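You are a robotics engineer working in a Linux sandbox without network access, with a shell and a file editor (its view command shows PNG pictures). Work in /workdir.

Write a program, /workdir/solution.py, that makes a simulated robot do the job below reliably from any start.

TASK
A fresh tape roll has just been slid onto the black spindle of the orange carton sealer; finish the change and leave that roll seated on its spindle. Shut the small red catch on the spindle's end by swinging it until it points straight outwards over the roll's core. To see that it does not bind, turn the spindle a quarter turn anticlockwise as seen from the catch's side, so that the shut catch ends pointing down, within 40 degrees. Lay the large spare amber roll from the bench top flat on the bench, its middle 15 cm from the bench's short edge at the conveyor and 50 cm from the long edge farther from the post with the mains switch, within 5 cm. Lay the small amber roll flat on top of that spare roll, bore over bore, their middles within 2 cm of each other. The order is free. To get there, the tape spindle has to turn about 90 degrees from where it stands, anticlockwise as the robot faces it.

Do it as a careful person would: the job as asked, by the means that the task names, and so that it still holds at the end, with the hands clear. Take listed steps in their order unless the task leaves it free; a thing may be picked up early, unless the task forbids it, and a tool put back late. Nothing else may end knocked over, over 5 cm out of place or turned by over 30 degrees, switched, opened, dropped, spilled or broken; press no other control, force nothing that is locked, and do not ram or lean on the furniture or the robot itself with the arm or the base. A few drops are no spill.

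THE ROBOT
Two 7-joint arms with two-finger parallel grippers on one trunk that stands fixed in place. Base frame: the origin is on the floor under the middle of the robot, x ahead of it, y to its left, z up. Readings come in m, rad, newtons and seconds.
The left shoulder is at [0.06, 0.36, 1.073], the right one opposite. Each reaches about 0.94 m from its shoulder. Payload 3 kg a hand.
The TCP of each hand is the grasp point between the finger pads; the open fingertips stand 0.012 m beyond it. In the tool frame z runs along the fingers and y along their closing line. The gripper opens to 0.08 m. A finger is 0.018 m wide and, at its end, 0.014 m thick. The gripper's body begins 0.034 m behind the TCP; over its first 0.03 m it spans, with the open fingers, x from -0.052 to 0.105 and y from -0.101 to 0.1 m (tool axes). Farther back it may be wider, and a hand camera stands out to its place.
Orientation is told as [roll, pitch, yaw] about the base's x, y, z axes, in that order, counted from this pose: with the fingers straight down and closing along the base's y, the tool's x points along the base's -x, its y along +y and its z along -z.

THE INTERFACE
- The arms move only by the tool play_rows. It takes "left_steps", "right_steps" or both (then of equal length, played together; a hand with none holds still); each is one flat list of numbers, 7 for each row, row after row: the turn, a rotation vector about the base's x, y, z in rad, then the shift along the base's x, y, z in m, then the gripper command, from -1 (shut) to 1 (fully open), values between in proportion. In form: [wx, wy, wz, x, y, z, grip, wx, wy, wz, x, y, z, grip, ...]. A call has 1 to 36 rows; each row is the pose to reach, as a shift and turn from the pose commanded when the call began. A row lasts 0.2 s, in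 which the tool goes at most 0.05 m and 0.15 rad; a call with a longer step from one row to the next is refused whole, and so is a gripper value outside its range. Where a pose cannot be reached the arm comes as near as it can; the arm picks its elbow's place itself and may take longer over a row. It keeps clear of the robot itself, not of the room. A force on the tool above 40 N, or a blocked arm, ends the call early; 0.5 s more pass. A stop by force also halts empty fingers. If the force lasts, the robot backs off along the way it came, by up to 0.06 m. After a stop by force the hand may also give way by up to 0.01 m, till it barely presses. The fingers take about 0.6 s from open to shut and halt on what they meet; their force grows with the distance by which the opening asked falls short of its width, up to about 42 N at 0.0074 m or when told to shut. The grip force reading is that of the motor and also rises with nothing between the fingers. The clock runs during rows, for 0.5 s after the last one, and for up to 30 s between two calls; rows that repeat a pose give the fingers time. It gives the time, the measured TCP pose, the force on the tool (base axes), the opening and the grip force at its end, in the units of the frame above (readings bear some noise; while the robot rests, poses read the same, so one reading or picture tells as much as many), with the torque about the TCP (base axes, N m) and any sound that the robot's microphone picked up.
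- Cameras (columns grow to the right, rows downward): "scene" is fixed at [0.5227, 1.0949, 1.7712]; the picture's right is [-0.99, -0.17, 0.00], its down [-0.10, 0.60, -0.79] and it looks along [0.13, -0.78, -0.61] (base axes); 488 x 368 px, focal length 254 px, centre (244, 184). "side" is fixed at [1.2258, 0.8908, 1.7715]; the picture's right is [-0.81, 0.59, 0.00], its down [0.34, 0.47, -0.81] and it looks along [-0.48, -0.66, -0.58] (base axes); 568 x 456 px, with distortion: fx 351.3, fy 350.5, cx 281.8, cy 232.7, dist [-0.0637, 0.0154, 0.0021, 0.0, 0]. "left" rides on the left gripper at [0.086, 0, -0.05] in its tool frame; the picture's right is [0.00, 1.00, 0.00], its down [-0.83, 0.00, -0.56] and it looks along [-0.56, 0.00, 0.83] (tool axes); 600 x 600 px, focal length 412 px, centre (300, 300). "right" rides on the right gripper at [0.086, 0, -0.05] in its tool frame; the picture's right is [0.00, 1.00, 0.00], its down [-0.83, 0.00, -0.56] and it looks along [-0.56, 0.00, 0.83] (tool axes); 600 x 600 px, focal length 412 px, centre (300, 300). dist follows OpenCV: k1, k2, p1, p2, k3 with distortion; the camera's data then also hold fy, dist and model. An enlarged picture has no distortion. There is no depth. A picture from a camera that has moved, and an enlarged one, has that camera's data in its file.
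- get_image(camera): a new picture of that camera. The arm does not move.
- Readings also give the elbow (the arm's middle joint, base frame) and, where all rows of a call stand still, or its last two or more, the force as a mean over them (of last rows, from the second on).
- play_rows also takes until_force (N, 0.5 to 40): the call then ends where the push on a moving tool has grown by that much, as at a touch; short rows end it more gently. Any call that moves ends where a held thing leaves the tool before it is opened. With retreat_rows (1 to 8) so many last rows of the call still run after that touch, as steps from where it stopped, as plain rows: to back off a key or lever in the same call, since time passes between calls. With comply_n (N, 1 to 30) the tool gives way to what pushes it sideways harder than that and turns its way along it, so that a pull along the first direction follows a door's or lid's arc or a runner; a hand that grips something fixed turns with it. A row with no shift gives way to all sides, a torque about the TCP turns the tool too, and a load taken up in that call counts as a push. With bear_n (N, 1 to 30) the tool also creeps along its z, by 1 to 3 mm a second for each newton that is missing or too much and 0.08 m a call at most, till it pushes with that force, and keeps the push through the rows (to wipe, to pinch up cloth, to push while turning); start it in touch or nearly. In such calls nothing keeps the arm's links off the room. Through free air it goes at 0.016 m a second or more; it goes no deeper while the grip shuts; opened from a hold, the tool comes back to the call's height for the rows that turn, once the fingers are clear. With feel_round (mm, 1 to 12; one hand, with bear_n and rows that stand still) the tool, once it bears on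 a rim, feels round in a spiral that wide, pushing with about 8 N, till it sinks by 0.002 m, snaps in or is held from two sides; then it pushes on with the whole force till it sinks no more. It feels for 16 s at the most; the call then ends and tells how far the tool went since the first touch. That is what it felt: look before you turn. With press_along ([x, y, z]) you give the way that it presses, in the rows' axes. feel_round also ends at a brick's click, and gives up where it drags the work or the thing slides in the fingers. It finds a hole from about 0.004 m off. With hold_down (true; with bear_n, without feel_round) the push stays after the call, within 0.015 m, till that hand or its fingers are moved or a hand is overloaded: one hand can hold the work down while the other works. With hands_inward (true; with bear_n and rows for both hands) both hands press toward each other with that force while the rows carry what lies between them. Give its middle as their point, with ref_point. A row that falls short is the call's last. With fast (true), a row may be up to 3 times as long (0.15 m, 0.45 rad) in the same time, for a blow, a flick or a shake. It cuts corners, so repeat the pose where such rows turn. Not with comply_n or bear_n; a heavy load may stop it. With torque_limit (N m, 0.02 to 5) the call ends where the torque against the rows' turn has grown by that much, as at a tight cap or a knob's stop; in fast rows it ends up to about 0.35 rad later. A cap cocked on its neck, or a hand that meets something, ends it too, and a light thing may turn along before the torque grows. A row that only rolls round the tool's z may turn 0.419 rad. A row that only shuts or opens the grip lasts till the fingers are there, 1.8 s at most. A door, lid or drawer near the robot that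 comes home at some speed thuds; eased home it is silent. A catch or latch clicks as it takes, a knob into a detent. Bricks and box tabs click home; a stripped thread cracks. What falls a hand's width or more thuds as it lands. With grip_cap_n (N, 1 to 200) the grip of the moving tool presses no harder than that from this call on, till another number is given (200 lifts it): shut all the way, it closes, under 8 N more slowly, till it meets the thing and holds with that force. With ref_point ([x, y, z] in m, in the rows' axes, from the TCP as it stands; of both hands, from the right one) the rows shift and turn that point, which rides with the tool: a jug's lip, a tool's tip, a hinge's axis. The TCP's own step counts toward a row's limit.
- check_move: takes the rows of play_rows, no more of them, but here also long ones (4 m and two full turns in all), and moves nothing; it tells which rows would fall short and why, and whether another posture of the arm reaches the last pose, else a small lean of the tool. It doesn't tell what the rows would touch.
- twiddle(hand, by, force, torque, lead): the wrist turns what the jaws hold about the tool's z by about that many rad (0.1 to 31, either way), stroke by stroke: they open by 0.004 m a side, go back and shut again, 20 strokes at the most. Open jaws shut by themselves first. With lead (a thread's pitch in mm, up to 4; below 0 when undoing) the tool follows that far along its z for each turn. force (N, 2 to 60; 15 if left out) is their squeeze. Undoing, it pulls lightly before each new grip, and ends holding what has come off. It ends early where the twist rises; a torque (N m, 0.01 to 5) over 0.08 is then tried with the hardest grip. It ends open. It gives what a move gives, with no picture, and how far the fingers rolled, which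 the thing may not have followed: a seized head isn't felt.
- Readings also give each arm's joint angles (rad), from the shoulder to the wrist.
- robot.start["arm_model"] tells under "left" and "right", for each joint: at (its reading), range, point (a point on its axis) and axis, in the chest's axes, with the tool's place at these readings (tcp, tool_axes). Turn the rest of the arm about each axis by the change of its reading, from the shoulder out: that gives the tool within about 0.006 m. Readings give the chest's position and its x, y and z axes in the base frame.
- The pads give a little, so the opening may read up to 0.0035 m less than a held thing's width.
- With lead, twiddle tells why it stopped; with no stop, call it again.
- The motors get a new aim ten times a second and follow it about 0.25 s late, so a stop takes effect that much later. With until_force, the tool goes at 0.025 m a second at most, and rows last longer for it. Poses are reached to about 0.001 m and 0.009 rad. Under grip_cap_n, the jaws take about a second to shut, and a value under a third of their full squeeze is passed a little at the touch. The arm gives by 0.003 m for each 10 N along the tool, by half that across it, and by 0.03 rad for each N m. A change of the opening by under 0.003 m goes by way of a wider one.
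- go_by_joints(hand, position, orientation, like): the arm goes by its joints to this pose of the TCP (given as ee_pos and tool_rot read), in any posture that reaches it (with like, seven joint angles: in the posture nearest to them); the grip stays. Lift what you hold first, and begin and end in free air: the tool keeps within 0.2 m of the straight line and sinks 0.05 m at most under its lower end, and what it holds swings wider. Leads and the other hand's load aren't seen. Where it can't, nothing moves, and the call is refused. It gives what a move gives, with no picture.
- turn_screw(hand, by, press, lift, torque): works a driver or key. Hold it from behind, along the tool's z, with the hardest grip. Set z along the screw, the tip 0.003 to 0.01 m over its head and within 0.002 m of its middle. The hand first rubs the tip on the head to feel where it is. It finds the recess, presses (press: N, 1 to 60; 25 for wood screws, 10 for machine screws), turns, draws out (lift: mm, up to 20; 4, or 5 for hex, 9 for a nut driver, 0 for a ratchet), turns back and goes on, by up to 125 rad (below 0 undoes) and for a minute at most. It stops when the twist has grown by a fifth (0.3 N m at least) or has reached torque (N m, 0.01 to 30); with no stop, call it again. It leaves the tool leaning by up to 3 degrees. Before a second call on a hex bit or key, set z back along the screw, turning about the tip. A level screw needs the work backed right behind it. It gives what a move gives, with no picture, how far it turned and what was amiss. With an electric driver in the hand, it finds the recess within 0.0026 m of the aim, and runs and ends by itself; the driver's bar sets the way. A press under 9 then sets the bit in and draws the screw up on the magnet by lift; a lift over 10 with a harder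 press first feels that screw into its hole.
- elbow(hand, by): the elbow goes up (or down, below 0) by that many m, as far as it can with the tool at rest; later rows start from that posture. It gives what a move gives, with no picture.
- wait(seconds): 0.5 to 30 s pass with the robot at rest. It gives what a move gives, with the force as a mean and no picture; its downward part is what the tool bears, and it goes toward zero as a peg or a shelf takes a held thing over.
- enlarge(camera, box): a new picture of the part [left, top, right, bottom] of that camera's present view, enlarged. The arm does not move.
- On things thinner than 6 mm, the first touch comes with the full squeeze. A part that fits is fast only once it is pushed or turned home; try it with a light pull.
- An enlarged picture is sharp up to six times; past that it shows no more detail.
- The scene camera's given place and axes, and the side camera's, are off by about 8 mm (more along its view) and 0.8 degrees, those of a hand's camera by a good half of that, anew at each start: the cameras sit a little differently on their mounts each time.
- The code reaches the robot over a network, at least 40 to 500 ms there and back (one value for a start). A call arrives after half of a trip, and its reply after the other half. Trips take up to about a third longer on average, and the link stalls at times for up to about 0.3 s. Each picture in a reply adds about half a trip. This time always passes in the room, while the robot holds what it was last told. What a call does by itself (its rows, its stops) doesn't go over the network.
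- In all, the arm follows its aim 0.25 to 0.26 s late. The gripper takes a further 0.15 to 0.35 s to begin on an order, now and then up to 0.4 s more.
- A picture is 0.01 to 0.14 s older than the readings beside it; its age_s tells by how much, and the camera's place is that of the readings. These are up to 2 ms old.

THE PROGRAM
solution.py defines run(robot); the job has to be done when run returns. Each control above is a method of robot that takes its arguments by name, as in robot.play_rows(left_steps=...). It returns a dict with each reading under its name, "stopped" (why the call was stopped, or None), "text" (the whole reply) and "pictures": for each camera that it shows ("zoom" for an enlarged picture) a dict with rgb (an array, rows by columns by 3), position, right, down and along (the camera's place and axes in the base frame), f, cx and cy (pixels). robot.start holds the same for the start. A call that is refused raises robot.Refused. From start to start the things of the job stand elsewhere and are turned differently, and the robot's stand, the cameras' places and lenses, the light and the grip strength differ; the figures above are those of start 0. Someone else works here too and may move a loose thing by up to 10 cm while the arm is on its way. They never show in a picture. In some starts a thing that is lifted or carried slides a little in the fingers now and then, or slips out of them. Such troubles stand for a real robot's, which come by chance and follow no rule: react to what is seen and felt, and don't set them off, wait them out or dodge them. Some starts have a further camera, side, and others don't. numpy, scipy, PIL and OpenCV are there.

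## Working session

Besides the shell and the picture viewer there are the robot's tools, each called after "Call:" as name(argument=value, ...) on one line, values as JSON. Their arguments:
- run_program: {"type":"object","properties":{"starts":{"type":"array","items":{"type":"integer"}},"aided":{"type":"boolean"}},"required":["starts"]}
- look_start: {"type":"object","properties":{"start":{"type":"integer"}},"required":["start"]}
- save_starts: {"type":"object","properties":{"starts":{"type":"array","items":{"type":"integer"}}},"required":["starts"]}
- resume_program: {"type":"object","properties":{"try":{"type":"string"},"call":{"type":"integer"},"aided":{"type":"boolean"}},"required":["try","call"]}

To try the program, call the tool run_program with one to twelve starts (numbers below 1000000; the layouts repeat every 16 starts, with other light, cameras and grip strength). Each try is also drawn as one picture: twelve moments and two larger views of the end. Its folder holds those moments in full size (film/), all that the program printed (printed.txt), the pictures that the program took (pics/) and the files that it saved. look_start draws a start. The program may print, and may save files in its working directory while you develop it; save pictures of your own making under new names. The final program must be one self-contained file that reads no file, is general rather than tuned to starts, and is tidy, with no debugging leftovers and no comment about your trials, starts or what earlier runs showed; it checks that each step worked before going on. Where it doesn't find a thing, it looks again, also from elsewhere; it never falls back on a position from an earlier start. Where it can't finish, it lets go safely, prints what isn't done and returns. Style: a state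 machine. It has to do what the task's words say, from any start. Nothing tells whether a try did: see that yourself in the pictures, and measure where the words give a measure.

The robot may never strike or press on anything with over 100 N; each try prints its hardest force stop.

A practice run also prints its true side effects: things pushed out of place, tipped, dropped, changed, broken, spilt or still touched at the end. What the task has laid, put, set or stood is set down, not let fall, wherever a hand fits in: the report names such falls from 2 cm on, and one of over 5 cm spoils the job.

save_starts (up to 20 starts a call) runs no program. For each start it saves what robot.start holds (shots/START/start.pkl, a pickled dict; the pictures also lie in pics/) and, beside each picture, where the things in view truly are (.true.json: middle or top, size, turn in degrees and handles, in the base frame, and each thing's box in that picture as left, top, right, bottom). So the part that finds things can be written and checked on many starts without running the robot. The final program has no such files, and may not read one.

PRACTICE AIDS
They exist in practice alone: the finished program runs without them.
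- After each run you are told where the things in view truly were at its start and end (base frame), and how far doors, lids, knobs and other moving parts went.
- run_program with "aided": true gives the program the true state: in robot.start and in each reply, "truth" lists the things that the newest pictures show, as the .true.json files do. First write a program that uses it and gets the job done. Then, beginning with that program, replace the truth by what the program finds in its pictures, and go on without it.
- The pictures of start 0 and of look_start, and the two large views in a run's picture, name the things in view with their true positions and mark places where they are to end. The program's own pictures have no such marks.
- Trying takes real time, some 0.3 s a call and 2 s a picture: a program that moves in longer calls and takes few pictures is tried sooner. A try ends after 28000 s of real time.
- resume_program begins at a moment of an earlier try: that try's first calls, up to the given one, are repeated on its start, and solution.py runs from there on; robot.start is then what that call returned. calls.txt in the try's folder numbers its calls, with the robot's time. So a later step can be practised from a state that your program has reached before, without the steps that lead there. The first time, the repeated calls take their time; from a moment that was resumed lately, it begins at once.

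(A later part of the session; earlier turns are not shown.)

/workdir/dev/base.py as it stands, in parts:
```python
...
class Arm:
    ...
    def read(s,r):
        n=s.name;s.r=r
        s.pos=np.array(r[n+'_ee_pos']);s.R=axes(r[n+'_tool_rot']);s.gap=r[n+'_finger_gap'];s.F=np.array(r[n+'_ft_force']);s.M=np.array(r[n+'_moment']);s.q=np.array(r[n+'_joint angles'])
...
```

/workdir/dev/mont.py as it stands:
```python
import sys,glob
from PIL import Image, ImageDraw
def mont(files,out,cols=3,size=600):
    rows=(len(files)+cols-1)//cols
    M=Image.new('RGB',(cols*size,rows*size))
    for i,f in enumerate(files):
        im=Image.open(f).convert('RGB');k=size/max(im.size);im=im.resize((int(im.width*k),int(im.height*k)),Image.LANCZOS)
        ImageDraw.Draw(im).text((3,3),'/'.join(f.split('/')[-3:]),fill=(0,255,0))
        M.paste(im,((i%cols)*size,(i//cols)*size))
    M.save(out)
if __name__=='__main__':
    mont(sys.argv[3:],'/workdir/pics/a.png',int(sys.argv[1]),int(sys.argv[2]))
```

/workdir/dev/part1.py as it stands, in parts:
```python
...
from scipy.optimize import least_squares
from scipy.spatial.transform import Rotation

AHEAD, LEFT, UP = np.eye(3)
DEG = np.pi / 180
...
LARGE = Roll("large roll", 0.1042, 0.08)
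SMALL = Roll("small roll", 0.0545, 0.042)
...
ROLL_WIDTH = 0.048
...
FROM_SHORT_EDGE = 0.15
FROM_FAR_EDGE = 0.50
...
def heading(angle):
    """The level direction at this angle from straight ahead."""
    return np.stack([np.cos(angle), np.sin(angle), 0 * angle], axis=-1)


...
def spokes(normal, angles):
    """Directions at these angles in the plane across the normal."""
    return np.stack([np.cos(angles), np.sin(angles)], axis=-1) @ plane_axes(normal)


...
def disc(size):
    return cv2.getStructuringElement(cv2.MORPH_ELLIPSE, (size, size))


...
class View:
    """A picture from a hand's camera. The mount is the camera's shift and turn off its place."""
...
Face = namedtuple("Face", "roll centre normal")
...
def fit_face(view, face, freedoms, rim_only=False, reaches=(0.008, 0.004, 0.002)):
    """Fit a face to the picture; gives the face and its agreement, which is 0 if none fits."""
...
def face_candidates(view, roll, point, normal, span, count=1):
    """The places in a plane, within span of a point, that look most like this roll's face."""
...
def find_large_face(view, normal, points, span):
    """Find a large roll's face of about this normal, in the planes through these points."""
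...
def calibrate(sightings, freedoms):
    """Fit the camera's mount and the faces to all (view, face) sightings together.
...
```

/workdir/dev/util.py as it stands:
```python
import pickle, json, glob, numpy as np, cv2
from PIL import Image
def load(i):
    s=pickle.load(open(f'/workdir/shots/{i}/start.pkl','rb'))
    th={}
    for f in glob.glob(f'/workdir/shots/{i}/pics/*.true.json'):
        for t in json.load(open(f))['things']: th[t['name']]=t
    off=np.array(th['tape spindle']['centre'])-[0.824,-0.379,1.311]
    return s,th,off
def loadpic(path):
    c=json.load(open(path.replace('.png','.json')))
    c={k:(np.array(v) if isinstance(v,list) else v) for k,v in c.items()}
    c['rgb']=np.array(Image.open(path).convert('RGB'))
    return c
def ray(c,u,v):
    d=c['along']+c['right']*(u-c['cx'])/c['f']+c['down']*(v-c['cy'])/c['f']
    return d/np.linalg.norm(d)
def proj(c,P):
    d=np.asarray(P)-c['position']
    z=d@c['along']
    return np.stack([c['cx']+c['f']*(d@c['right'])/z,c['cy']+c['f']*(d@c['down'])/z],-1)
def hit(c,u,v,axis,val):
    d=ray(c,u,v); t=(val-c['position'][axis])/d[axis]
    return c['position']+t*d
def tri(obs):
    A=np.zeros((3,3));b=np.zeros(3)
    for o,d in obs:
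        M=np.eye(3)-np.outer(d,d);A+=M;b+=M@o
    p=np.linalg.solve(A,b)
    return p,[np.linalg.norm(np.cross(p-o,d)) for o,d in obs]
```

Call:
run_program(starts=[16,18,19,21,22,23,24,26,28,29,30,31], aided=true)

```text
start 16: the program ran to its end; ended at 24 s after 12 calls; force stops 0; side effects: none; picture: runs/009_start16/film.png
truly, at the start (base frame, m): tape roll catch middle [0.775, -0.359, 1.318], turned to 100.0 degrees (shut 0.0, open 120.0); tape spindle middle [0.824, -0.379, 1.311], turned to 0.0 degrees (shut 0.0, open 360.0); spare machine tape roll middle [0.635, 0.425, 0.74], turned -23.0 degrees; hand tape roll middle [0.666, 0.633, 0.74], turned -2.0 degrees; mains isolator middle [0.267, 0.07, 1.125], turned to 45.0 degrees (shut -45.0, open 45.0)
truly, at the end (base frame, m): tape roll catch middle [0.775, -0.359, 1.318], turned to 100.0 degrees (shut 0.0, open 120.0); tape spindle middle [0.824, -0.379, 1.311], turned to 0.0 degrees (shut 0.0, open 360.0); spare machine tape roll middle [0.635, 0.425, 0.74], turned -23.0 degrees; hand tape roll middle [0.666, 0.633, 0.74], turned -2.0 degrees; steel roller middle [0.804, 0.28, 0.691], turned to 0.0 degrees (shut 0.0, open 360.0); steel roller middle [0.804, 0.215, 0.691], turned to 0.0 degrees (shut 0.0, open 360.0); steel roller middle [0.804, 0.15, 0.691], turned to 0.0 degrees (shut 0.0, open 360.0); steel roller middle [0.804, 0.085, 0.691], turned to 0.0 degrees (shut 0.0, open 360.0)
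truly, parts that move: tape roll catch turns from 0 (shut) to 120 (open) degrees: 100 at the start, 100 to 100 on the way, 100 at the end; tape spindle turns from 0 (shut) to 360 (open) degrees: 0 at the start, 0 to 0 on the way, 0 at the end; mains isolator turns from -45 (shut) to 45 (open) degrees: 45 at the start, 45 to 45 on the way, 45 at the end; steel roller turns from 0 (shut) to 360 (open) degrees: 0 at the start, 0 to 0 on the way, 0 at the end; steel roller turns from 0 (shut) to 360 (open) degrees: 0 at the start, 0 to 0 on the way, 0 at the end; steel roller turns from 0 (shut) to 360 (open) degrees: 0 at the start, 0 to 0 on the way, 0 at the end; steel roller turns from 0 (shut) to 360 (open) degrees: 0 at the start, 0 to 0 on the way, 0 at the end; steel roller turns from 0 (shut) to 360 (open) degrees: 0 at the start, 0 to 0 on the way, 0 at the end

start 18: the program ran to its end; ended at 27 s after 12 calls; force stops 0; side effects: none; picture: runs/009_start18/film.png
truly, at the start (base frame, m): tape roll catch middle [0.775, -0.408, 1.318], turned to 100.0 degrees (shut 0.0, open 120.0); tape spindle middle [0.824, -0.429, 1.311], turned to 0.0 degrees (shut 0.0, open 360.0); spare machine tape roll middle [0.683, 0.355, 0.74], turned -82.0 degrees; hand tape roll middle [0.594, 0.567, 0.74], turned -164.0 degrees; mains isolator middle [0.267, 0.02, 1.125], turned to 45.0 degrees (shut -45.0, open 45.0)
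truly, at the end (base frame, m): tape roll catch middle [0.775, -0.408, 1.318], turned to 100.0 degrees (shut 0.0, open 120.0); tape spindle middle [0.824, -0.429, 1.311], turned to 0.0 degrees (shut 0.0, open 360.0); spare machine tape roll middle [0.683, 0.355, 0.74], turned -82.0 degrees; hand tape roll middle [0.594, 0.567, 0.74], turned -164.0 degrees; steel roller middle [0.804, 0.23, 0.691], turned to 0.0 degrees (shut 0.0, open 360.0); steel roller middle [0.804, 0.165, 0.691], turned to 0.0 degrees (shut 0.0, open 360.0); steel roller middle [0.804, 0.1, 0.691], turned to 0.0 degrees (shut 0.0, open 360.0); steel roller middle [0.804, 0.035, 0.691], turned to 0.0 degrees (shut 0.0, open 360.0)
truly, parts that move: tape roll catch turns from 0 (shut) to 120 (open) degrees: 100 at the start, 100 to 100 on the way, 100 at the end; tape spindle turns from 0 (shut) to 360 (open) degrees: 0 at the start, 0 to 0 on the way, 0 at the end; mains isolator turns from -45 (shut) to 45 (open) degrees: 45 at the start, 45 to 45 on the way, 45 at the end; steel roller turns from 0 (shut) to 360 (open) degrees: 0 at the start, 0 to 0 on the way, 0 at the end; steel roller turns from 0 (shut) to 360 (open) degrees: 0 at the start, 0 to 0 on the way, 0 at the end; steel roller turns from 0 (shut) to 360 (open) degrees: 0 at the start, 0 to 0 on the way, 0 at the end; steel roller turns from 0 (shut) to 360 (open) degrees: 0 at the start, 0 to 0 on the way, 0 at the end; steel roller turns from 0 (shut) to 360 (open) degrees: 0 at the start, 0 to 0 on the way, 0 at the end

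start 19: the program ran to its end; ended at 25 s after 12 calls; force stops 0; side effects: none; picture: runs/009_start19/film.png
truly, at the start (base frame, m): tape roll catch middle [0.775, -0.408, 1.318], turned to 100.0 degrees (shut 0.0, open 120.0); tape spindle middle [0.824, -0.429, 1.311], turned to 0.0 degrees (shut 0.0, open 360.0); spare machine tape roll middle [0.644, 0.413, 0.74], turned 107.0 degrees; hand tape roll middle [0.691, 0.655, 0.74], turned 26.0 degrees; mains isolator middle [0.267, 0.02, 1.125], turned to 45.0 degrees (shut -45.0, open 45.0)
truly, at the end (base frame, m): tape roll catch middle [0.775, -0.408, 1.318], turned to 100.0 degrees (shut 0.0, open 120.0); tape spindle middle [0.824, -0.429, 1.311], turned to 0.0 degrees (shut 0.0, open 360.0); spare machine tape roll middle [0.644, 0.413, 0.74], turned 107.0 degrees; hand tape roll middle [0.691, 0.655, 0.74], turned 26.0 degrees; steel roller middle [0.804, 0.23, 0.691], turned to 0.0 degrees (shut 0.0, open 360.0); steel roller middle [0.804, 0.165, 0.691], turned to 0.0 degrees (shut 0.0, open 360.0); steel roller middle [0.804, 0.1, 0.691], turned to 0.0 degrees (shut 0.0, open 360.0)
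truly, parts that move: tape roll catch turns from 0 (shut) to 120 (open) degrees: 100 at the start, 100 to 100 on the way, 100 at the end; tape spindle turns from 0 (shut) to 360 (open) degrees: 0 at the start, 0 to 0 on the way, 0 at the end; mains isolator turns from -45 (shut) to 45 (open) degrees: 45 at the start, 45 to 45 on the way, 45 at the end; steel roller turns from 0 (shut) to 360 (open) degrees: 0 at the start, 0 to 0 on the way, 0 at the end; steel roller turns from 0 (shut) to 360 (open) degrees: 0 at the start, 0 to 0 on the way, 0 at the end; steel roller turns from 0 (shut) to 360 (open) degrees: 0 at the start, 0 to 0 on the way, 0 at the end; steel roller turns from 0 (shut) to 360 (open) degrees: 0 at the start, 0 to 0 on the way, 0 at the end

start 21: the program ran to its end; ended at 22 s after 12 calls; force stops 0; side effects: none; picture: runs/009_start21/film.png
truly, at the start (base frame, m): tape roll catch middle [0.775, -0.408, 1.318], turned to 100.0 degrees (shut 0.0, open 120.0); tape spindle middle [0.824, -0.429, 1.311], turned to 0.0 degrees (shut 0.0, open 360.0); spare machine tape roll middle [0.751, 0.445, 0.74], turned 180.0 degrees; hand tape roll middle [0.628, 0.674, 0.74], turned 52.0 degrees
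truly, at the end (base frame, m): tape roll catch middle [0.775, -0.408, 1.318], turned to 100.0 degrees (shut 0.0, open 120.0); tape spindle middle [0.824, -0.429, 1.311], turned to 0.0 degrees (shut 0.0, open 360.0); spare machine tape roll middle [0.751, 0.445, 0.74], turned 180.0 degrees; hand tape roll middle [0.628, 0.674, 0.74], turned 52.0 degrees; steel roller middle [0.804, 0.23, 0.691], turned to 0.0 degrees (shut 0.0, open 360.0); steel roller middle [0.804, 0.165, 0.691], turned to 0.0 degrees (shut 0.0, open 360.0); steel roller middle [0.804, 0.1, 0.691], turned to 0.0 degrees (shut 0.0, open 360.0)
truly, parts that move: tape roll catch turns from 0 (shut) to 120 (open) degrees: 100 at the start, 100 to 100 on the way, 100 at the end; tape spindle turns from 0 (shut) to 360 (open) degrees: 0 at the start, 0 to 0 on the way, 0 at the end; steel roller turns from 0 (shut) to 360 (open) degrees: 0 at the start, 0 to 0 on the way, 0 at the end; steel roller turns from 0 (shut) to 360 (open) degrees: 0 at the start, 0 to 0 on the way, 0 at the end; steel roller turns from 0 (shut) to 360 (open) degrees: 0 at the start, 0 to 0 on the way, 0 at the end

start 22: the program ran to its end; ended at 22 s after 12 calls; force stops 0; side effects: none; picture: runs/009_start22/film.png
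truly, at the start (base frame, m): tape roll catch middle [0.825, -0.409, 1.318], turned to 100.0 degrees (shut 0.0, open 120.0); tape spindle middle [0.874, -0.429, 1.311], turned to 0.0 degrees (shut 0.0, open 360.0); spare machine tape roll middle [0.694, 0.502, 0.74], turned -50.0 degrees; hand tape roll middle [0.708, 0.752, 0.74], turned -177.0 degrees; mains isolator middle [0.317, 0.02, 1.125], turned to 45.0 degrees (shut -45.0, open 45.0)
truly, at the end (base frame, m): tape roll catch middle [0.825, -0.409, 1.318], turned to 100.0 degrees (shut 0.0, open 120.0); tape spindle middle [0.874, -0.429, 1.311], turned to 0.0 degrees (shut 0.0, open 360.0); spare machine tape roll middle [0.694, 0.502, 0.74], turned -50.0 degrees; hand tape roll middle [0.708, 0.752, 0.74], turned -177.0 degrees; steel roller middle [0.854, 0.23, 0.691], turned to 0.0 degrees (shut 0.0, open 360.0); spring lawn feed pack middle [0.68, 0.93, 0.822], turned 177.0 degrees; steel roller middle [0.854, 0.165, 0.691], turned to 0.0 degrees (shut 0.0, open 360.0)
truly, parts that move: tape roll catch turns from 0 (shut) to 120 (open) degrees: 100 at the start, 100 to 100 on the way, 100 at the end; tape spindle turns from 0 (shut) to 360 (open) degrees: 0 at the start, 0 to 0 on the way, 0 at the end; mains isolator turns from -45 (shut) to 45 (open) degrees: 45 at the start, 45 to 45 on the way, 45 at the end; steel roller turns from 0 (shut) to 360 (open) degrees: 0 at the start, 0 to 0 on the way, 0 at the end; steel roller turns from 0 (shut) to 360 (open) degrees: 0 at the start, 0 to 0 on the way, 0 at the end

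start 23: the program ran to its end; ended at 26 s after 12 calls; force stops 0; side effects: none; picture: runs/009_start23/film.png
truly, at the start (base frame, m): tape roll catch middle [0.775, -0.408, 1.318], turned to 100.0 degrees (shut 0.0, open 120.0); tape spindle middle [0.824, -0.429, 1.311], turned to 0.0 degrees (shut 0.0, open 360.0); spare machine tape roll middle [0.681, 0.453, 0.74], turned -80.0 degrees; hand tape roll middle [0.665, 0.735, 0.74], turned 168.0 degrees; mains isolator middle [0.267, 0.02, 1.125], turned to 45.0 degrees (shut -45.0, open 45.0)
truly, at the end (base frame, m): tape roll catch middle [0.775, -0.408, 1.318], turned to 100.0 degrees (shut 0.0, open 120.0); tape spindle middle [0.824, -0.429, 1.311], turned to 0.0 degrees (shut 0.0, open 360.0); spare machine tape roll middle [0.681, 0.453, 0.74], turned -80.0 degrees; hand tape roll middle [0.665, 0.735, 0.74], turned 168.0 degrees; steel roller middle [0.804, 0.23, 0.691], turned to 0.0 degrees (shut 0.0, open 360.0); steel roller middle [0.804, 0.165, 0.691], turned to 0.0 degrees (shut 0.0, open 360.0); steel roller middle [0.804, 0.1, 0.691], turned to 0.0 degrees (shut 0.0, open 360.0)
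truly, parts that move: tape roll catch turns from 0 (shut) to 120 (open) degrees: 100 at the start, 100 to 100 on the way, 100 at the end; tape spindle turns from 0 (shut) to 360 (open) degrees: 0 at the start, 0 to 0 on the way, 0 at the end; mains isolator turns from -45 (shut) to 45 (open) degrees: 45 at the start, 45 to 45 on the way, 45 at the end; steel roller turns from 0 (shut) to 360 (open) degrees: 0 at the start, 0 to 0 on the way, 0 at the end; steel roller turns from 0 (shut) to 360 (open) degrees: 0 at the start, 0 to 0 on the way, 0 at the end; steel roller turns from 0 (shut) to 360 (open) degrees: 0 at the start, 0 to 0 on the way, 0 at the end; steel roller turns from 0 (shut) to 360 (open) degrees: 0 at the start, 0 to 0 on the way, 0 at the end

start 24: the program ran to its end; ended at 24 s after 12 calls; force stops 0; side effects: none; picture: runs/009_start24/film.png
truly, at the start (base frame, m): tape roll catch middle [0.775, -0.409, 1.318], turned to 100.0 degrees (shut 0.0, open 120.0); tape spindle middle [0.824, -0.429, 1.311], turned to 0.0 degrees (shut 0.0, open 360.0); spare machine tape roll middle [0.66, 0.484, 0.74], turned -35.0 degrees; hand tape roll middle [0.613, 0.731, 0.74], turned -135.0 degrees; mains isolator middle [0.267, 0.02, 1.125], turned to 45.0 degrees (shut -45.0, open 45.0)
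truly, at the end (base frame, m): tape roll catch middle [0.775, -0.409, 1.318], turned to 100.0 degrees (shut 0.0, open 120.0); tape spindle middle [0.824, -0.429, 1.311], turned to 0.0 degrees (shut 0.0, open 360.0); spare machine tape roll middle [0.66, 0.484, 0.74], turned -35.0 degrees; hand tape roll middle [0.613, 0.731, 0.74], turned -135.0 degrees; steel roller middle [0.804, 0.23, 0.691], turned to 0.0 degrees (shut 0.0, open 360.0); steel roller middle [0.804, 0.165, 0.691], turned to 0.0 degrees (shut 0.0, open 360.0); spring lawn feed pack middle [0.63, 0.93, 0.822], turned 177.0 degrees
truly, parts that move: tape roll catch turns from 0 (shut) to 120 (open) degrees: 100 at the start, 100 to 100 on the way, 100 at the end; tape spindle turns from 0 (shut) to 360 (open) degrees: 0 at the start, 0 to 0 on the way, 0 at the end; mains isolator turns from -45 (shut) to 45 (open) degrees: 45 at the start, 45 to 45 on the way, 45 at the end; steel roller turns from 0 (shut) to 360 (open) degrees: 0 at the start, 0 to 0 on the way, 0 at the end; steel roller turns from 0 (shut) to 360 (open) degrees: 0 at the start, 0 to 0 on the way, 0 at the end

start 26: the program ran to its end; ended at 24 s after 12 calls; force stops 0; side effects: none; picture: runs/009_start26/film.png
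truly, at the start (base frame, m): tape roll catch middle [0.775, -0.358, 1.318], turned to 100.0 degrees (shut 0.0, open 120.0); tape spindle middle [0.824, -0.379, 1.311], turned to 0.0 degrees (shut 0.0, open 360.0); spare machine tape roll middle [0.722, 0.446, 0.74], turned -129.0 degrees; hand tape roll middle [0.76, 0.713, 0.74], turned 96.0 degrees; mains isolator middle [0.267, 0.07, 1.125], turned to 45.0 degrees (shut -45.0, open 45.0)
truly, at the end (base frame, m): tape roll catch middle [0.775, -0.358, 1.318], turned to 100.0 degrees (shut 0.0, open 120.0); tape spindle middle [0.824, -0.379, 1.311], turned to 0.0 degrees (shut 0.0, open 360.0); spare machine tape roll middle [0.722, 0.446, 0.74], turned -129.0 degrees; hand tape roll middle [0.76, 0.713, 0.74], turned 96.0 degrees; steel roller middle [0.804, 0.28, 0.691], turned to 0.0 degrees (shut 0.0, open 360.0); steel roller middle [0.804, 0.215, 0.691], turned to 0.0 degrees (shut 0.0, open 360.0); steel roller middle [0.804, 0.15, 0.691], turned to 0.0 degrees (shut 0.0, open 360.0); steel roller middle [0.804, 0.085, 0.691], turned to 0.0 degrees (shut 0.0, open 360.0)
truly, parts that move: tape roll catch turns from 0 (shut) to 120 (open) degrees: 100 at the start, 100 to 100 on the way, 100 at the end; tape spindle turns from 0 (shut) to 360 (open) degrees: 0 at the start, 0 to 0 on the way, 0 at the end; mains isolator turns from -45 (shut) to 45 (open) degrees: 45 at the start, 45 to 45 on the way, 45 at the end; steel roller turns from 0 (shut) to 360 (open) degrees: 0 at the start, 0 to 0 on the way, 0 at the end; steel roller turns from 0 (shut) to 360 (open) degrees: 0 at the start, 0 to 0 on the way, 0 at the end; steel roller turns from 0 (shut) to 360 (open) degrees: 0 at the start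, 0 to 0 on the way, 0 at the end; steel roller turns from 0 (shut) to 360 (open) degrees: 0 at the start, 0 to 0 on the way, 0 at the end; steel roller turns from 0 (shut) to 360 (open) degrees: 0 at the start, 0 to 0 on the way, 0 at the end

start 28: the program ran to its end; ended at 27 s after 12 calls; force stops 0; side effects: none; picture: runs/009_start28/film.png
truly, at the start (base frame, m): tape roll catch middle [0.775, -0.408, 1.318], turned to 100.0 degrees (shut 0.0, open 120.0); tape spindle middle [0.824, -0.429, 1.311], turned to 0.0 degrees (shut 0.0, open 360.0); spare machine tape roll middle [0.633, 0.437, 0.74], turned -61.0 degrees; hand tape roll middle [0.614, 0.685, 0.74], turned -92.0 degrees; mains isolator middle [0.267, 0.02, 1.125], turned to 45.0 degrees (shut -45.0, open 45.0)
truly, at the end (base frame, m): tape roll catch middle [0.775, -0.408, 1.318], turned to 100.0 degrees (shut 0.0, open 120.0); tape spindle middle [0.824, -0.429, 1.311], turned to 0.0 degrees (shut 0.0, open 360.0); spare machine tape roll middle [0.633, 0.437, 0.74], turned -61.0 degrees; hand tape roll middle [0.614, 0.685, 0.74], turned -92.0 degrees; steel roller middle [0.804, 0.23, 0.691], turned to 0.0 degrees (shut 0.0, open 360.0); steel roller middle [0.804, 0.165, 0.691], turned to 0.0 degrees (shut 0.0, open 360.0); steel roller middle [0.804, 0.1, 0.691], turned to 0.0 degrees (shut 0.0, open 360.0)
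truly, parts that move: tape roll catch turns from 0 (shut) to 120 (open) degrees: 100 at the start, 100 to 100 on the way, 100 at the end; tape spindle turns from 0 (shut) to 360 (open) degrees: 0 at the start, 0 to 0 on the way, 0 at the end; mains isolator turns from -45 (shut) to 45 (open) degrees: 45 at the start, 45 to 45 on the way, 45 at the end; steel roller turns from 0 (shut) to 360 (open) degrees: 0 at the start, 0 to 0 on the way, 0 at the end; steel roller turns from 0 (shut) to 360 (open) degrees: 0 at the start, 0 to 0 on the way, 0 at the end; steel roller turns from 0 (shut) to 360 (open) degrees: 0 at the start, 0 to 0 on the way, 0 at the end; steel roller turns from 0 (shut) to 360 (open) degrees: 0 at the start, 0 to 0 on the way, 0 at the end

start 29: the program ran to its end; ended at 25 s after 12 calls; force stops 0; side effects: none; picture: runs/009_start29/film.png
truly, at the start (base frame, m): tape roll catch middle [0.775, -0.408, 1.318], turned to 100.0 degrees (shut 0.0, open 120.0); tape spindle middle [0.824, -0.429, 1.311], turned to 0.0 degrees (shut 0.0, open 360.0); spare machine tape roll middle [0.721, 0.423, 0.74], turned -3.0 degrees; hand tape roll middle [0.758, 0.695, 0.74], turned -173.0 degrees; mains isolator middle [0.267, 0.02, 1.125], turned to 45.0 degrees (shut -45.0, open 45.0)
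truly, at the end (base frame, m): tape roll catch middle [0.775, -0.408, 1.318], turned to 100.0 degrees (shut 0.0, open 120.0); tape spindle middle [0.824, -0.429, 1.311], turned to 0.0 degrees (shut 0.0, open 360.0); spare machine tape roll middle [0.721, 0.423, 0.74], turned -3.0 degrees; hand tape roll middle [0.758, 0.695, 0.74], turned -173.0 degrees; steel roller middle [0.804, 0.23, 0.691], turned to 0.0 degrees (shut 0.0, open 360.0); steel roller middle [0.804, 0.165, 0.691], turned to 0.0 degrees (shut 0.0, open 360.0); steel roller middle [0.804, 0.1, 0.691], turned to 0.0 degrees (shut 0.0, open 360.0)
truly, parts that move: tape roll catch turns from 0 (shut) to 120 (open) degrees: 100 at the start, 100 to 100 on the way, 100 at the end; tape spindle turns from 0 (shut) to 360 (open) degrees: 0 at the start, 0 to 0 on the way, 0 at the end; mains isolator turns from -45 (shut) to 45 (open) degrees: 45 at the start, 45 to 45 on the way, 45 at the end; steel roller turns from 0 (shut) to 360 (open) degrees: 0 at the start, 0 to 0 on the way, 0 at the end; steel roller turns from 0 (shut) to 360 (open) degrees: 0 at the start, 0 to 0 on the way, 0 at the end; steel roller turns from 0 (shut) to 360 (open) degrees: 0 at the start, 0 to 0 on the way, 0 at the end; steel roller turns from 0 (shut) to 360 (open) degrees: 0 at the start, 0 to 0 on the way, 0 at the end

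start 30: the program ran to its end; ended at 26 s after 12 calls; force stops 0; side effects: none; picture: runs/009_start30/film.png
truly, at the start (base frame, m): tape roll catch middle [0.775, -0.409, 1.318], turned to 100.0 degrees (shut 0.0, open 120.0); tape spindle middle [0.824, -0.429, 1.311], turned to 0.0 degrees (shut 0.0, open 360.0); spare machine tape roll middle [0.595, 0.398, 0.74], turned -35.0 degrees; hand tape roll middle [0.576, 0.666, 0.74], turned 92.0 degrees; mains isolator middle [0.267, 0.02, 1.125], turned to 45.0 degrees (shut -45.0, open 45.0)
truly, at the end (base frame, m): tape roll catch middle [0.775, -0.409, 1.318], turned to 100.0 degrees (shut 0.0, open 120.0); tape spindle middle [0.824, -0.429, 1.311], turned to 0.0 degrees (shut 0.0, open 360.0); spare machine tape roll middle [0.595, 0.398, 0.74], turned -35.0 degrees; hand tape roll middle [0.576, 0.666, 0.74], turned 92.0 degrees; steel roller middle [0.804, 0.23, 0.691], turned to 0.0 degrees (shut 0.0, open 360.0); steel roller middle [0.804, 0.165, 0.691], turned to 0.0 degrees (shut 0.0, open 360.0); steel roller middle [0.804, 0.1, 0.691], turned to 0.0 degrees (shut 0.0, open 360.0)
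truly, parts that move: tape roll catch turns from 0 (shut) to 120 (open) degrees: 100 at the start, 100 to 100 on the way, 100 at the end; tape spindle turns from 0 (shut) to 360 (open) degrees: 0 at the start, 0 to 0 on the way, 0 at the end; mains isolator turns from -45 (shut) to 45 (open) degrees: 45 at the start, 45 to 45 on the way, 45 at the end; steel roller turns from 0 (shut) to 360 (open) degrees: 0 at the start, 0 to 0 on the way, 0 at the end; steel roller turns from 0 (shut) to 360 (open) degrees: 0 at the start, 0 to 0 on the way, 0 at the end; steel roller turns from 0 (shut) to 360 (open) degrees: 0 at the start, 0 to 0 on the way, 0 at the end

start 31: the program ran to its end; ended at 25 s after 12 calls; force stops 0; side effects: none; picture: runs/009_start31/film.png
truly, at the start (base frame, m): tape roll catch middle [0.775, -0.408, 1.318], turned to 100.0 degrees (shut 0.0, open 120.0); tape spindle middle [0.824, -0.429, 1.311], turned to 0.0 degrees (shut 0.0, open 360.0); spare machine tape roll middle [0.612, 0.368, 0.74], turned -104.0 degrees; hand tape roll middle [0.539, 0.618, 0.74], turned 70.0 degrees; mains isolator middle [0.267, 0.02, 1.125], turned to 45.0 degrees (shut -45.0, open 45.0)
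truly, at the end (base frame, m): tape roll catch middle [0.775, -0.408, 1.318], turned to 100.0 degrees (shut 0.0, open 120.0); tape spindle middle [0.824, -0.429, 1.311], turned to 0.0 degrees (shut 0.0, open 360.0); spare machine tape roll middle [0.612, 0.368, 0.74], turned -104.0 degrees; hand tape roll middle [0.539, 0.618, 0.74], turned 70.0 degrees; steel roller middle [0.804, 0.23, 0.691], turned to 0.0 degrees (shut 0.0, open 360.0); steel roller middle [0.804, 0.165, 0.691], turned to 0.0 degrees (shut 0.0, open 360.0); steel roller middle [0.804, 0.1, 0.691], turned to 0.0 degrees (shut 0.0, open 360.0); steel roller middle [0.804, 0.035, 0.691], turned to 0.0 degrees (shut 0.0, open 360.0)
truly, parts that move: tape roll catch turns from 0 (shut) to 120 (open) degrees: 100 at the start, 100 to 100 on the way, 100 at the end; tape spindle turns from 0 (shut) to 360 (open) degrees: 0 at the start, 0 to 0 on the way, 0 at the end; mains isolator turns from -45 (shut) to 45 (open) degrees: 45 at the start, 45 to 45 on the way, 45 at the end; steel roller turns from 0 (shut) to 360 (open) degrees: 0 at the start, 0 to 0 on the way, 0 at the end; air supply lever turns from 90 (shut) to 0 (open) degrees: 0 at the start, 0 to 0 on the way, 0 at the end; steel roller turns from 0 (shut) to 360 (open) degrees: 0 at the start, 0 to 0 on the way, 0 at the end; steel roller turns from 0 (shut) to 360 (open) degrees: 0 at the start, 0 to 0 on the way, 0 at the end; steel roller turns from 0 (shut) to 360 (open) degrees: 0 at the start, 0 to 0 on the way, 0 at the end
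```

```bash
cd /workdir; python3 dev/mont.py 4 450 $(for d in runs/009_start*; do ls $d/pics/*_left.png | sed -n 2p; done); ls runs/009_start16/pics/*.png; cat shots/22/pics/000_scene.true.json | python3 -c "
import json,sys
for t in json.load(sys.stdin)['things']: print(t['name'],t.get('centre'),t.get('size'))"
```

```text
runs/009_start16/pics/000_left.png
runs/009_start16/pics/000_right.png
runs/009_start16/pics/000_scene.png
runs/009_start16/pics/000_side.png
runs/009_start16/pics/005_left.png
runs/009_start16/pics/008_left.png
runs/009_start16/pics/010_left.png
runs/009_start16/pics/013_left.png
runs/009_start16/pics/015_left.png
tape roll catch [0.825, -0.409, 1.318] None
tape spindle [0.874, -0.429, 1.311] None
spare machine tape roll [0.694, 0.502, 0.74] [0.21, 0.21, 0.048]
hand tape roll [0.708, 0.752, 0.74] [0.11, 0.11, 0.048]
mains isolator [0.317, 0.02, 1.125] None
```

View /workdir/pics/a.png

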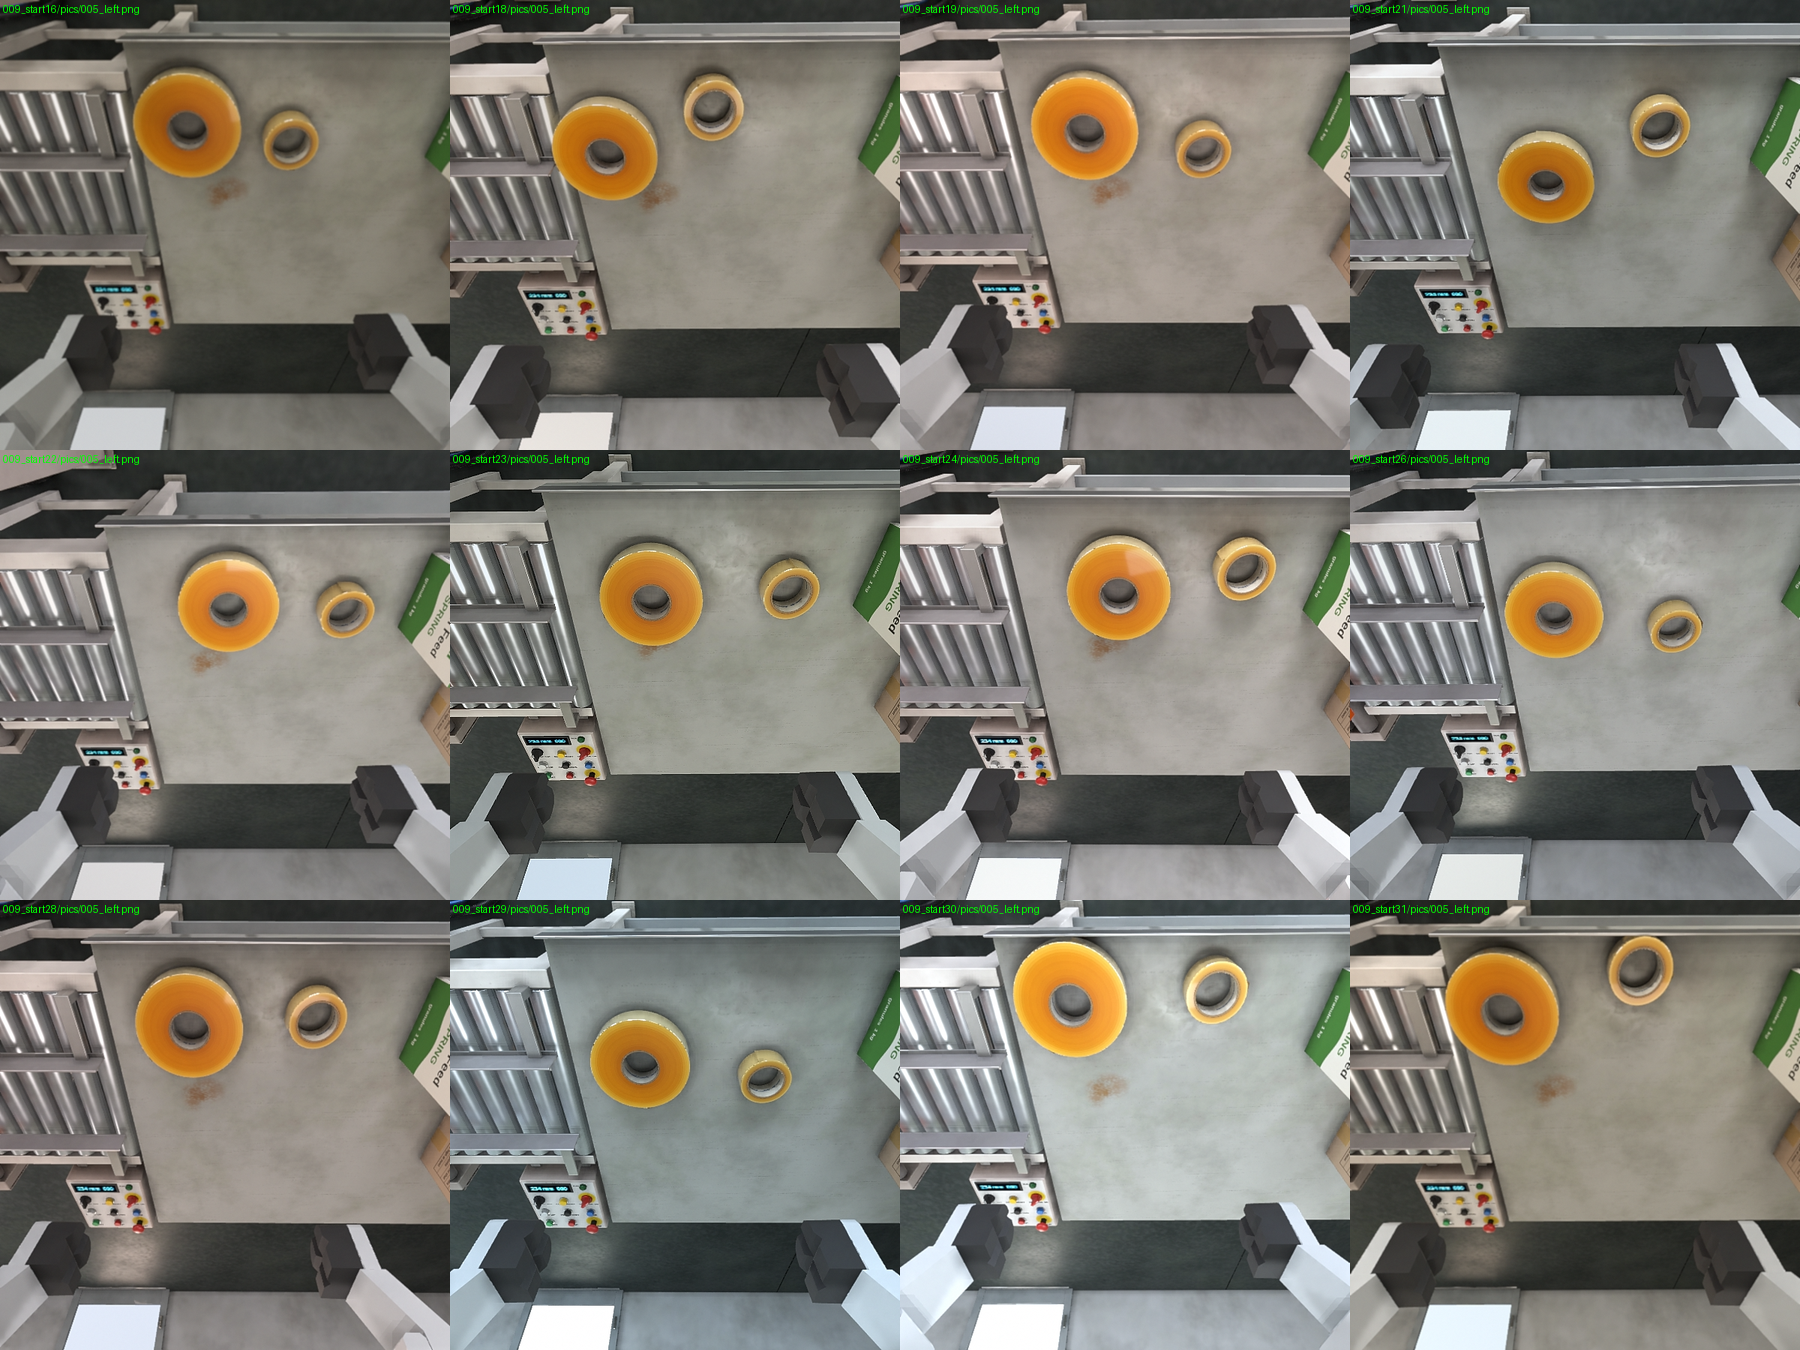

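```bash
cd /workdir/dev; cat > part1b.py <<'EOF'


# ------------------------------------------------------------------------------------- bench

class Bench(namedtuple("Bench", "corner axes depth clutter")):
    """The top's corner between its far and short edges, the directions from these two edges into
    the bench, the distance between the long edges, and points covered by other things."""

    @property
    def goal(self):
        """Where the middle of the large roll's upper face is to end."""
        return self.corner + [FROM_FAR_EDGE, FROM_SHORT_EDGE] @ self.axes + ROLL_WIDTH * UP

    def from_edges(self, points):
        far, short = np.moveaxis((points - self.corner) @ self.axes.T, -1, 0)
        return np.minimum(np.minimum(far, self.depth - far), short)

    def from_clutter(self, points):
        return self.clutter.query(points[..., :2], distance_upper_bound=1.0)[0]


def bare_top(view, faces):
    """The smooth grey area of the picture around these rolls, with the rolls counted in."""
    shade = np.log(cv2.GaussianBlur(view.rgb.mean(axis=2), (0, 0), 1.0) + 25)
    smooth = (np.hypot(*np.gradient(shade)) < 0.016) & (view.saturation < 0.3) & (view.clear > 0)
    _, labels = cv2.connectedComponents(
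        cv2.morphologyEx(smooth.astype(np.uint8), cv2.MORPH_OPEN, disc(11)))
    rolls = np.zeros(labels.shape, np.uint8)
    for face in faces:
        rim = face.centre + (face.roll.radius + 0.02) * spokes(UP, np.arange(0, 6.3, 0.1))
        outline = view.pixels(np.vstack([rim, rim - ROLL_WIDTH * UP]))
        cv2.fillConvexPoly(rolls, cv2.convexHull(outline.astype(np.int32)), 1)
    around = labels[(cv2.dilate(rolls, disc(31)) > 0) & (labels > 0)]
    top = labels == np.bincount(around, minlength=1).argmax()
    return cv2.dilate(top.astype(np.uint8), disc(5)), rolls


def find_bench(view, faces):
    """Find the edges of the top that these rolls lie on, and what else stands there, or None."""
    top, rolls = bare_top(view, faces)
    base = faces[0].centre - ROLL_WIDTH * UP
    cell = 0.004
    ticks = np.arange(-0.5, 1.0, cell)
    grid = base + np.stack(np.meshgrid(ticks, ticks, [0.0]), axis=-1)[:, :, 0]
    pixels = np.clip(view.pixels(grid), -9, 9999).astype(np.float32)
    top, hidden = (cv2.remap(image, pixels, None, cv2.INTER_NEAREST, borderValue=1)
                   for image in (top, rolls | (view.clear == 0)))
    border = (top > cv2.erode(top, disc(3))) & (cv2.dilate(hidden, disc(9)) == 0)
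    points = grid[border] - base

    def edge(way):
        """The length and the distance of the longest straight stretch of border that way."""
        offsets = np.sort(points @ way)
        offsets = offsets[offsets > 0.05]
        if len(offsets) == 0:
            return 0.0, 0.0
        counts = np.searchsorted(offsets, offsets + 3 * cell) - np.arange(len(offsets))
        return counts.max() * cell, offsets[counts.argmax() + counts.max() // 2]

    def edges(yaw):
        return np.array([edge(heading(yaw + side)) for side in (0, -np.pi / 2, np.pi)])

    yaws = np.arange(-20, 20.1, 0.5) * DEG
    lengths = np.array([edges(yaw)[:, 0].sum() for yaw in yaws])
    yaw = yaws[lengths > 0.97 * lengths.max()].mean() if lengths.max() else 0.0
    lengths, (far, short, near) = edges(yaw).T
    if lengths.min() < 0.2 or far + near < FROM_FAR_EDGE + LARGE.radius:
        return None
    axes = heading(yaw + np.array([np.pi, np.pi / 2]))
    bench = Bench(base - [far, short] @ axes, axes, far + near, None)
    covered = (top == 0) & (hidden == 0) & (bench.from_edges(grid) > 0.04)
    _, labels, stats, _ = cv2.connectedComponentsWithStats(covered.astype(np.uint8))
    covered &= stats[labels, cv2.CC_STAT_AREA] * cell ** 2 > 0.008
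    return bench._replace(clutter=cKDTree(grid[covered][:, :2]))
EOF
sed -i 's/^from scipy.spatial.transform import Rotation/from scipy.spatial import cKDTree\nfrom scipy.spatial.transform import Rotation/' part1.py
cat > t2.py <<'EOF'
exec(open('part1.py').read()+open('part1b.py').read())
import util,time,glob,sys
np.set_printoptions(precision=1,suppress=True,linewidth=200)
ims=[]
for d in sorted(glob.glob('/workdir/runs/009_start*')):
    i=int(d.split('start')[1]);s,th,off=util.load(i)
    big=np.array(th['spare machine tape roll']['centre'])+[0,0,.024];sm=np.array(th['hand tape roll']['centre'])+[0,0,.024]
    V=[View(util.loadpic(f),.08,np.zeros(6)) for f in sorted(glob.glob(d+'/pics/*_left.png'))[1:]]
    t=time.time()
    f=find_large_face(V[0],UP,[np.array([.7,.5,z]) for z in np.arange(.6,.95,.03)],.45)
    f=Face(LARGE,f.centre,UP)
    S=[(v,find_large_face(v,UP,[f.centre],.05)) for v in V]
    n=sum(g is not None for v,g in S)
    m,F,q=calibrate([(v,g) for v,g in S if g],3) if 0 else calibrate([(v,g) for v,g in S if g],5)
    L=F[LARGE];nrm=L.normal
    L=Face(LARGE,L.centre,UP)
    out=[]
    for v in V:
        c=face_candidates(v,SMALL,L.centre,UP,.45,3)
        fits=[fit_face(v,g,2) for _,g in c]
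        if fits:
            g,qq=max(fits,key=lambda x:x[1]);out.append((g,qq))
    b=find_bench(V[0],[L,out[0][0]])
    print(i,n,'first',(f.centre-big)*1e3,'cal',(L.centre-big)*1e3,nrm[:2]*57,round(q,2),m*1e3,'goal',None if b is None else ((b.goal-off-[.88,.47,.764])*1e3,round(b.depth,3),b.axes[0,1].round(3)),round(time.time()-t,1))
    print('     small',[(((g.centre-sm)*1e3).round(1)[:2].tolist(),float(round(qq,2))) for g,qq in out], b.from_clutter(sm).round(3))
    top,rolls=bare_top(V[0],[L,out[0][0]])
    im=V[0].rgb.astype(np.uint8).copy()
    cs,_=cv2.findContours(top,cv2.RETR_LIST,cv2.CHAIN_APPROX_NONE);cv2.drawContours(im,cs,-1,(255,0,0),1)
    P=b.corner+np.array([[0,1],[0,0],[b.depth,0],[b.depth,1]])@b.axes
    cv2.polylines(im,[V[0].pixels(P).astype(np.int32)],False,(0,0,255),1)
    for p in V[0].pixels(np.c_[b.clutter.data,np.full(b.clutter.n,b.corner[2])])[::7]: cv2.circle(im,tuple(p.astype(int).tolist()),1,(255,0,255))
    ims.append(cv2.resize(im,(450,450),interpolation=cv2.INTER_AREA))
cv2.imwrite('/workdir/pics/a.png',np.vstack([np.hstack(ims[k:k+4]) for k in range(0,12,4)])[...,::-1])
EOF
python3 t2.py
```

```text
16 5 first [ 7.7  2.9 -6.3] cal [1.9 1.1 0.5] [ 0.2 -0.3] 0.99 [-3.7  1.3 -7.2  1.8  2.9  1. ] goal (array([-3.1,  2.1,  0.5]), np.float64(0.872), np.float64(0.0)) 3.5Traceback (most recent call last):
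  File "/workdir/dev/t2.py", line 25, in <module>
    print('     small',[(((g.centre-sm)*1e3).round(1)[:2].tolist(),float(round(qq,2))) for g,qq in out], b.from_clutter(sm).round(3))
                                                                                                         ^^^^^^^^^^^^^^^^^^^^^^^^
AttributeError: 'float' object has no attribute 'round'
```

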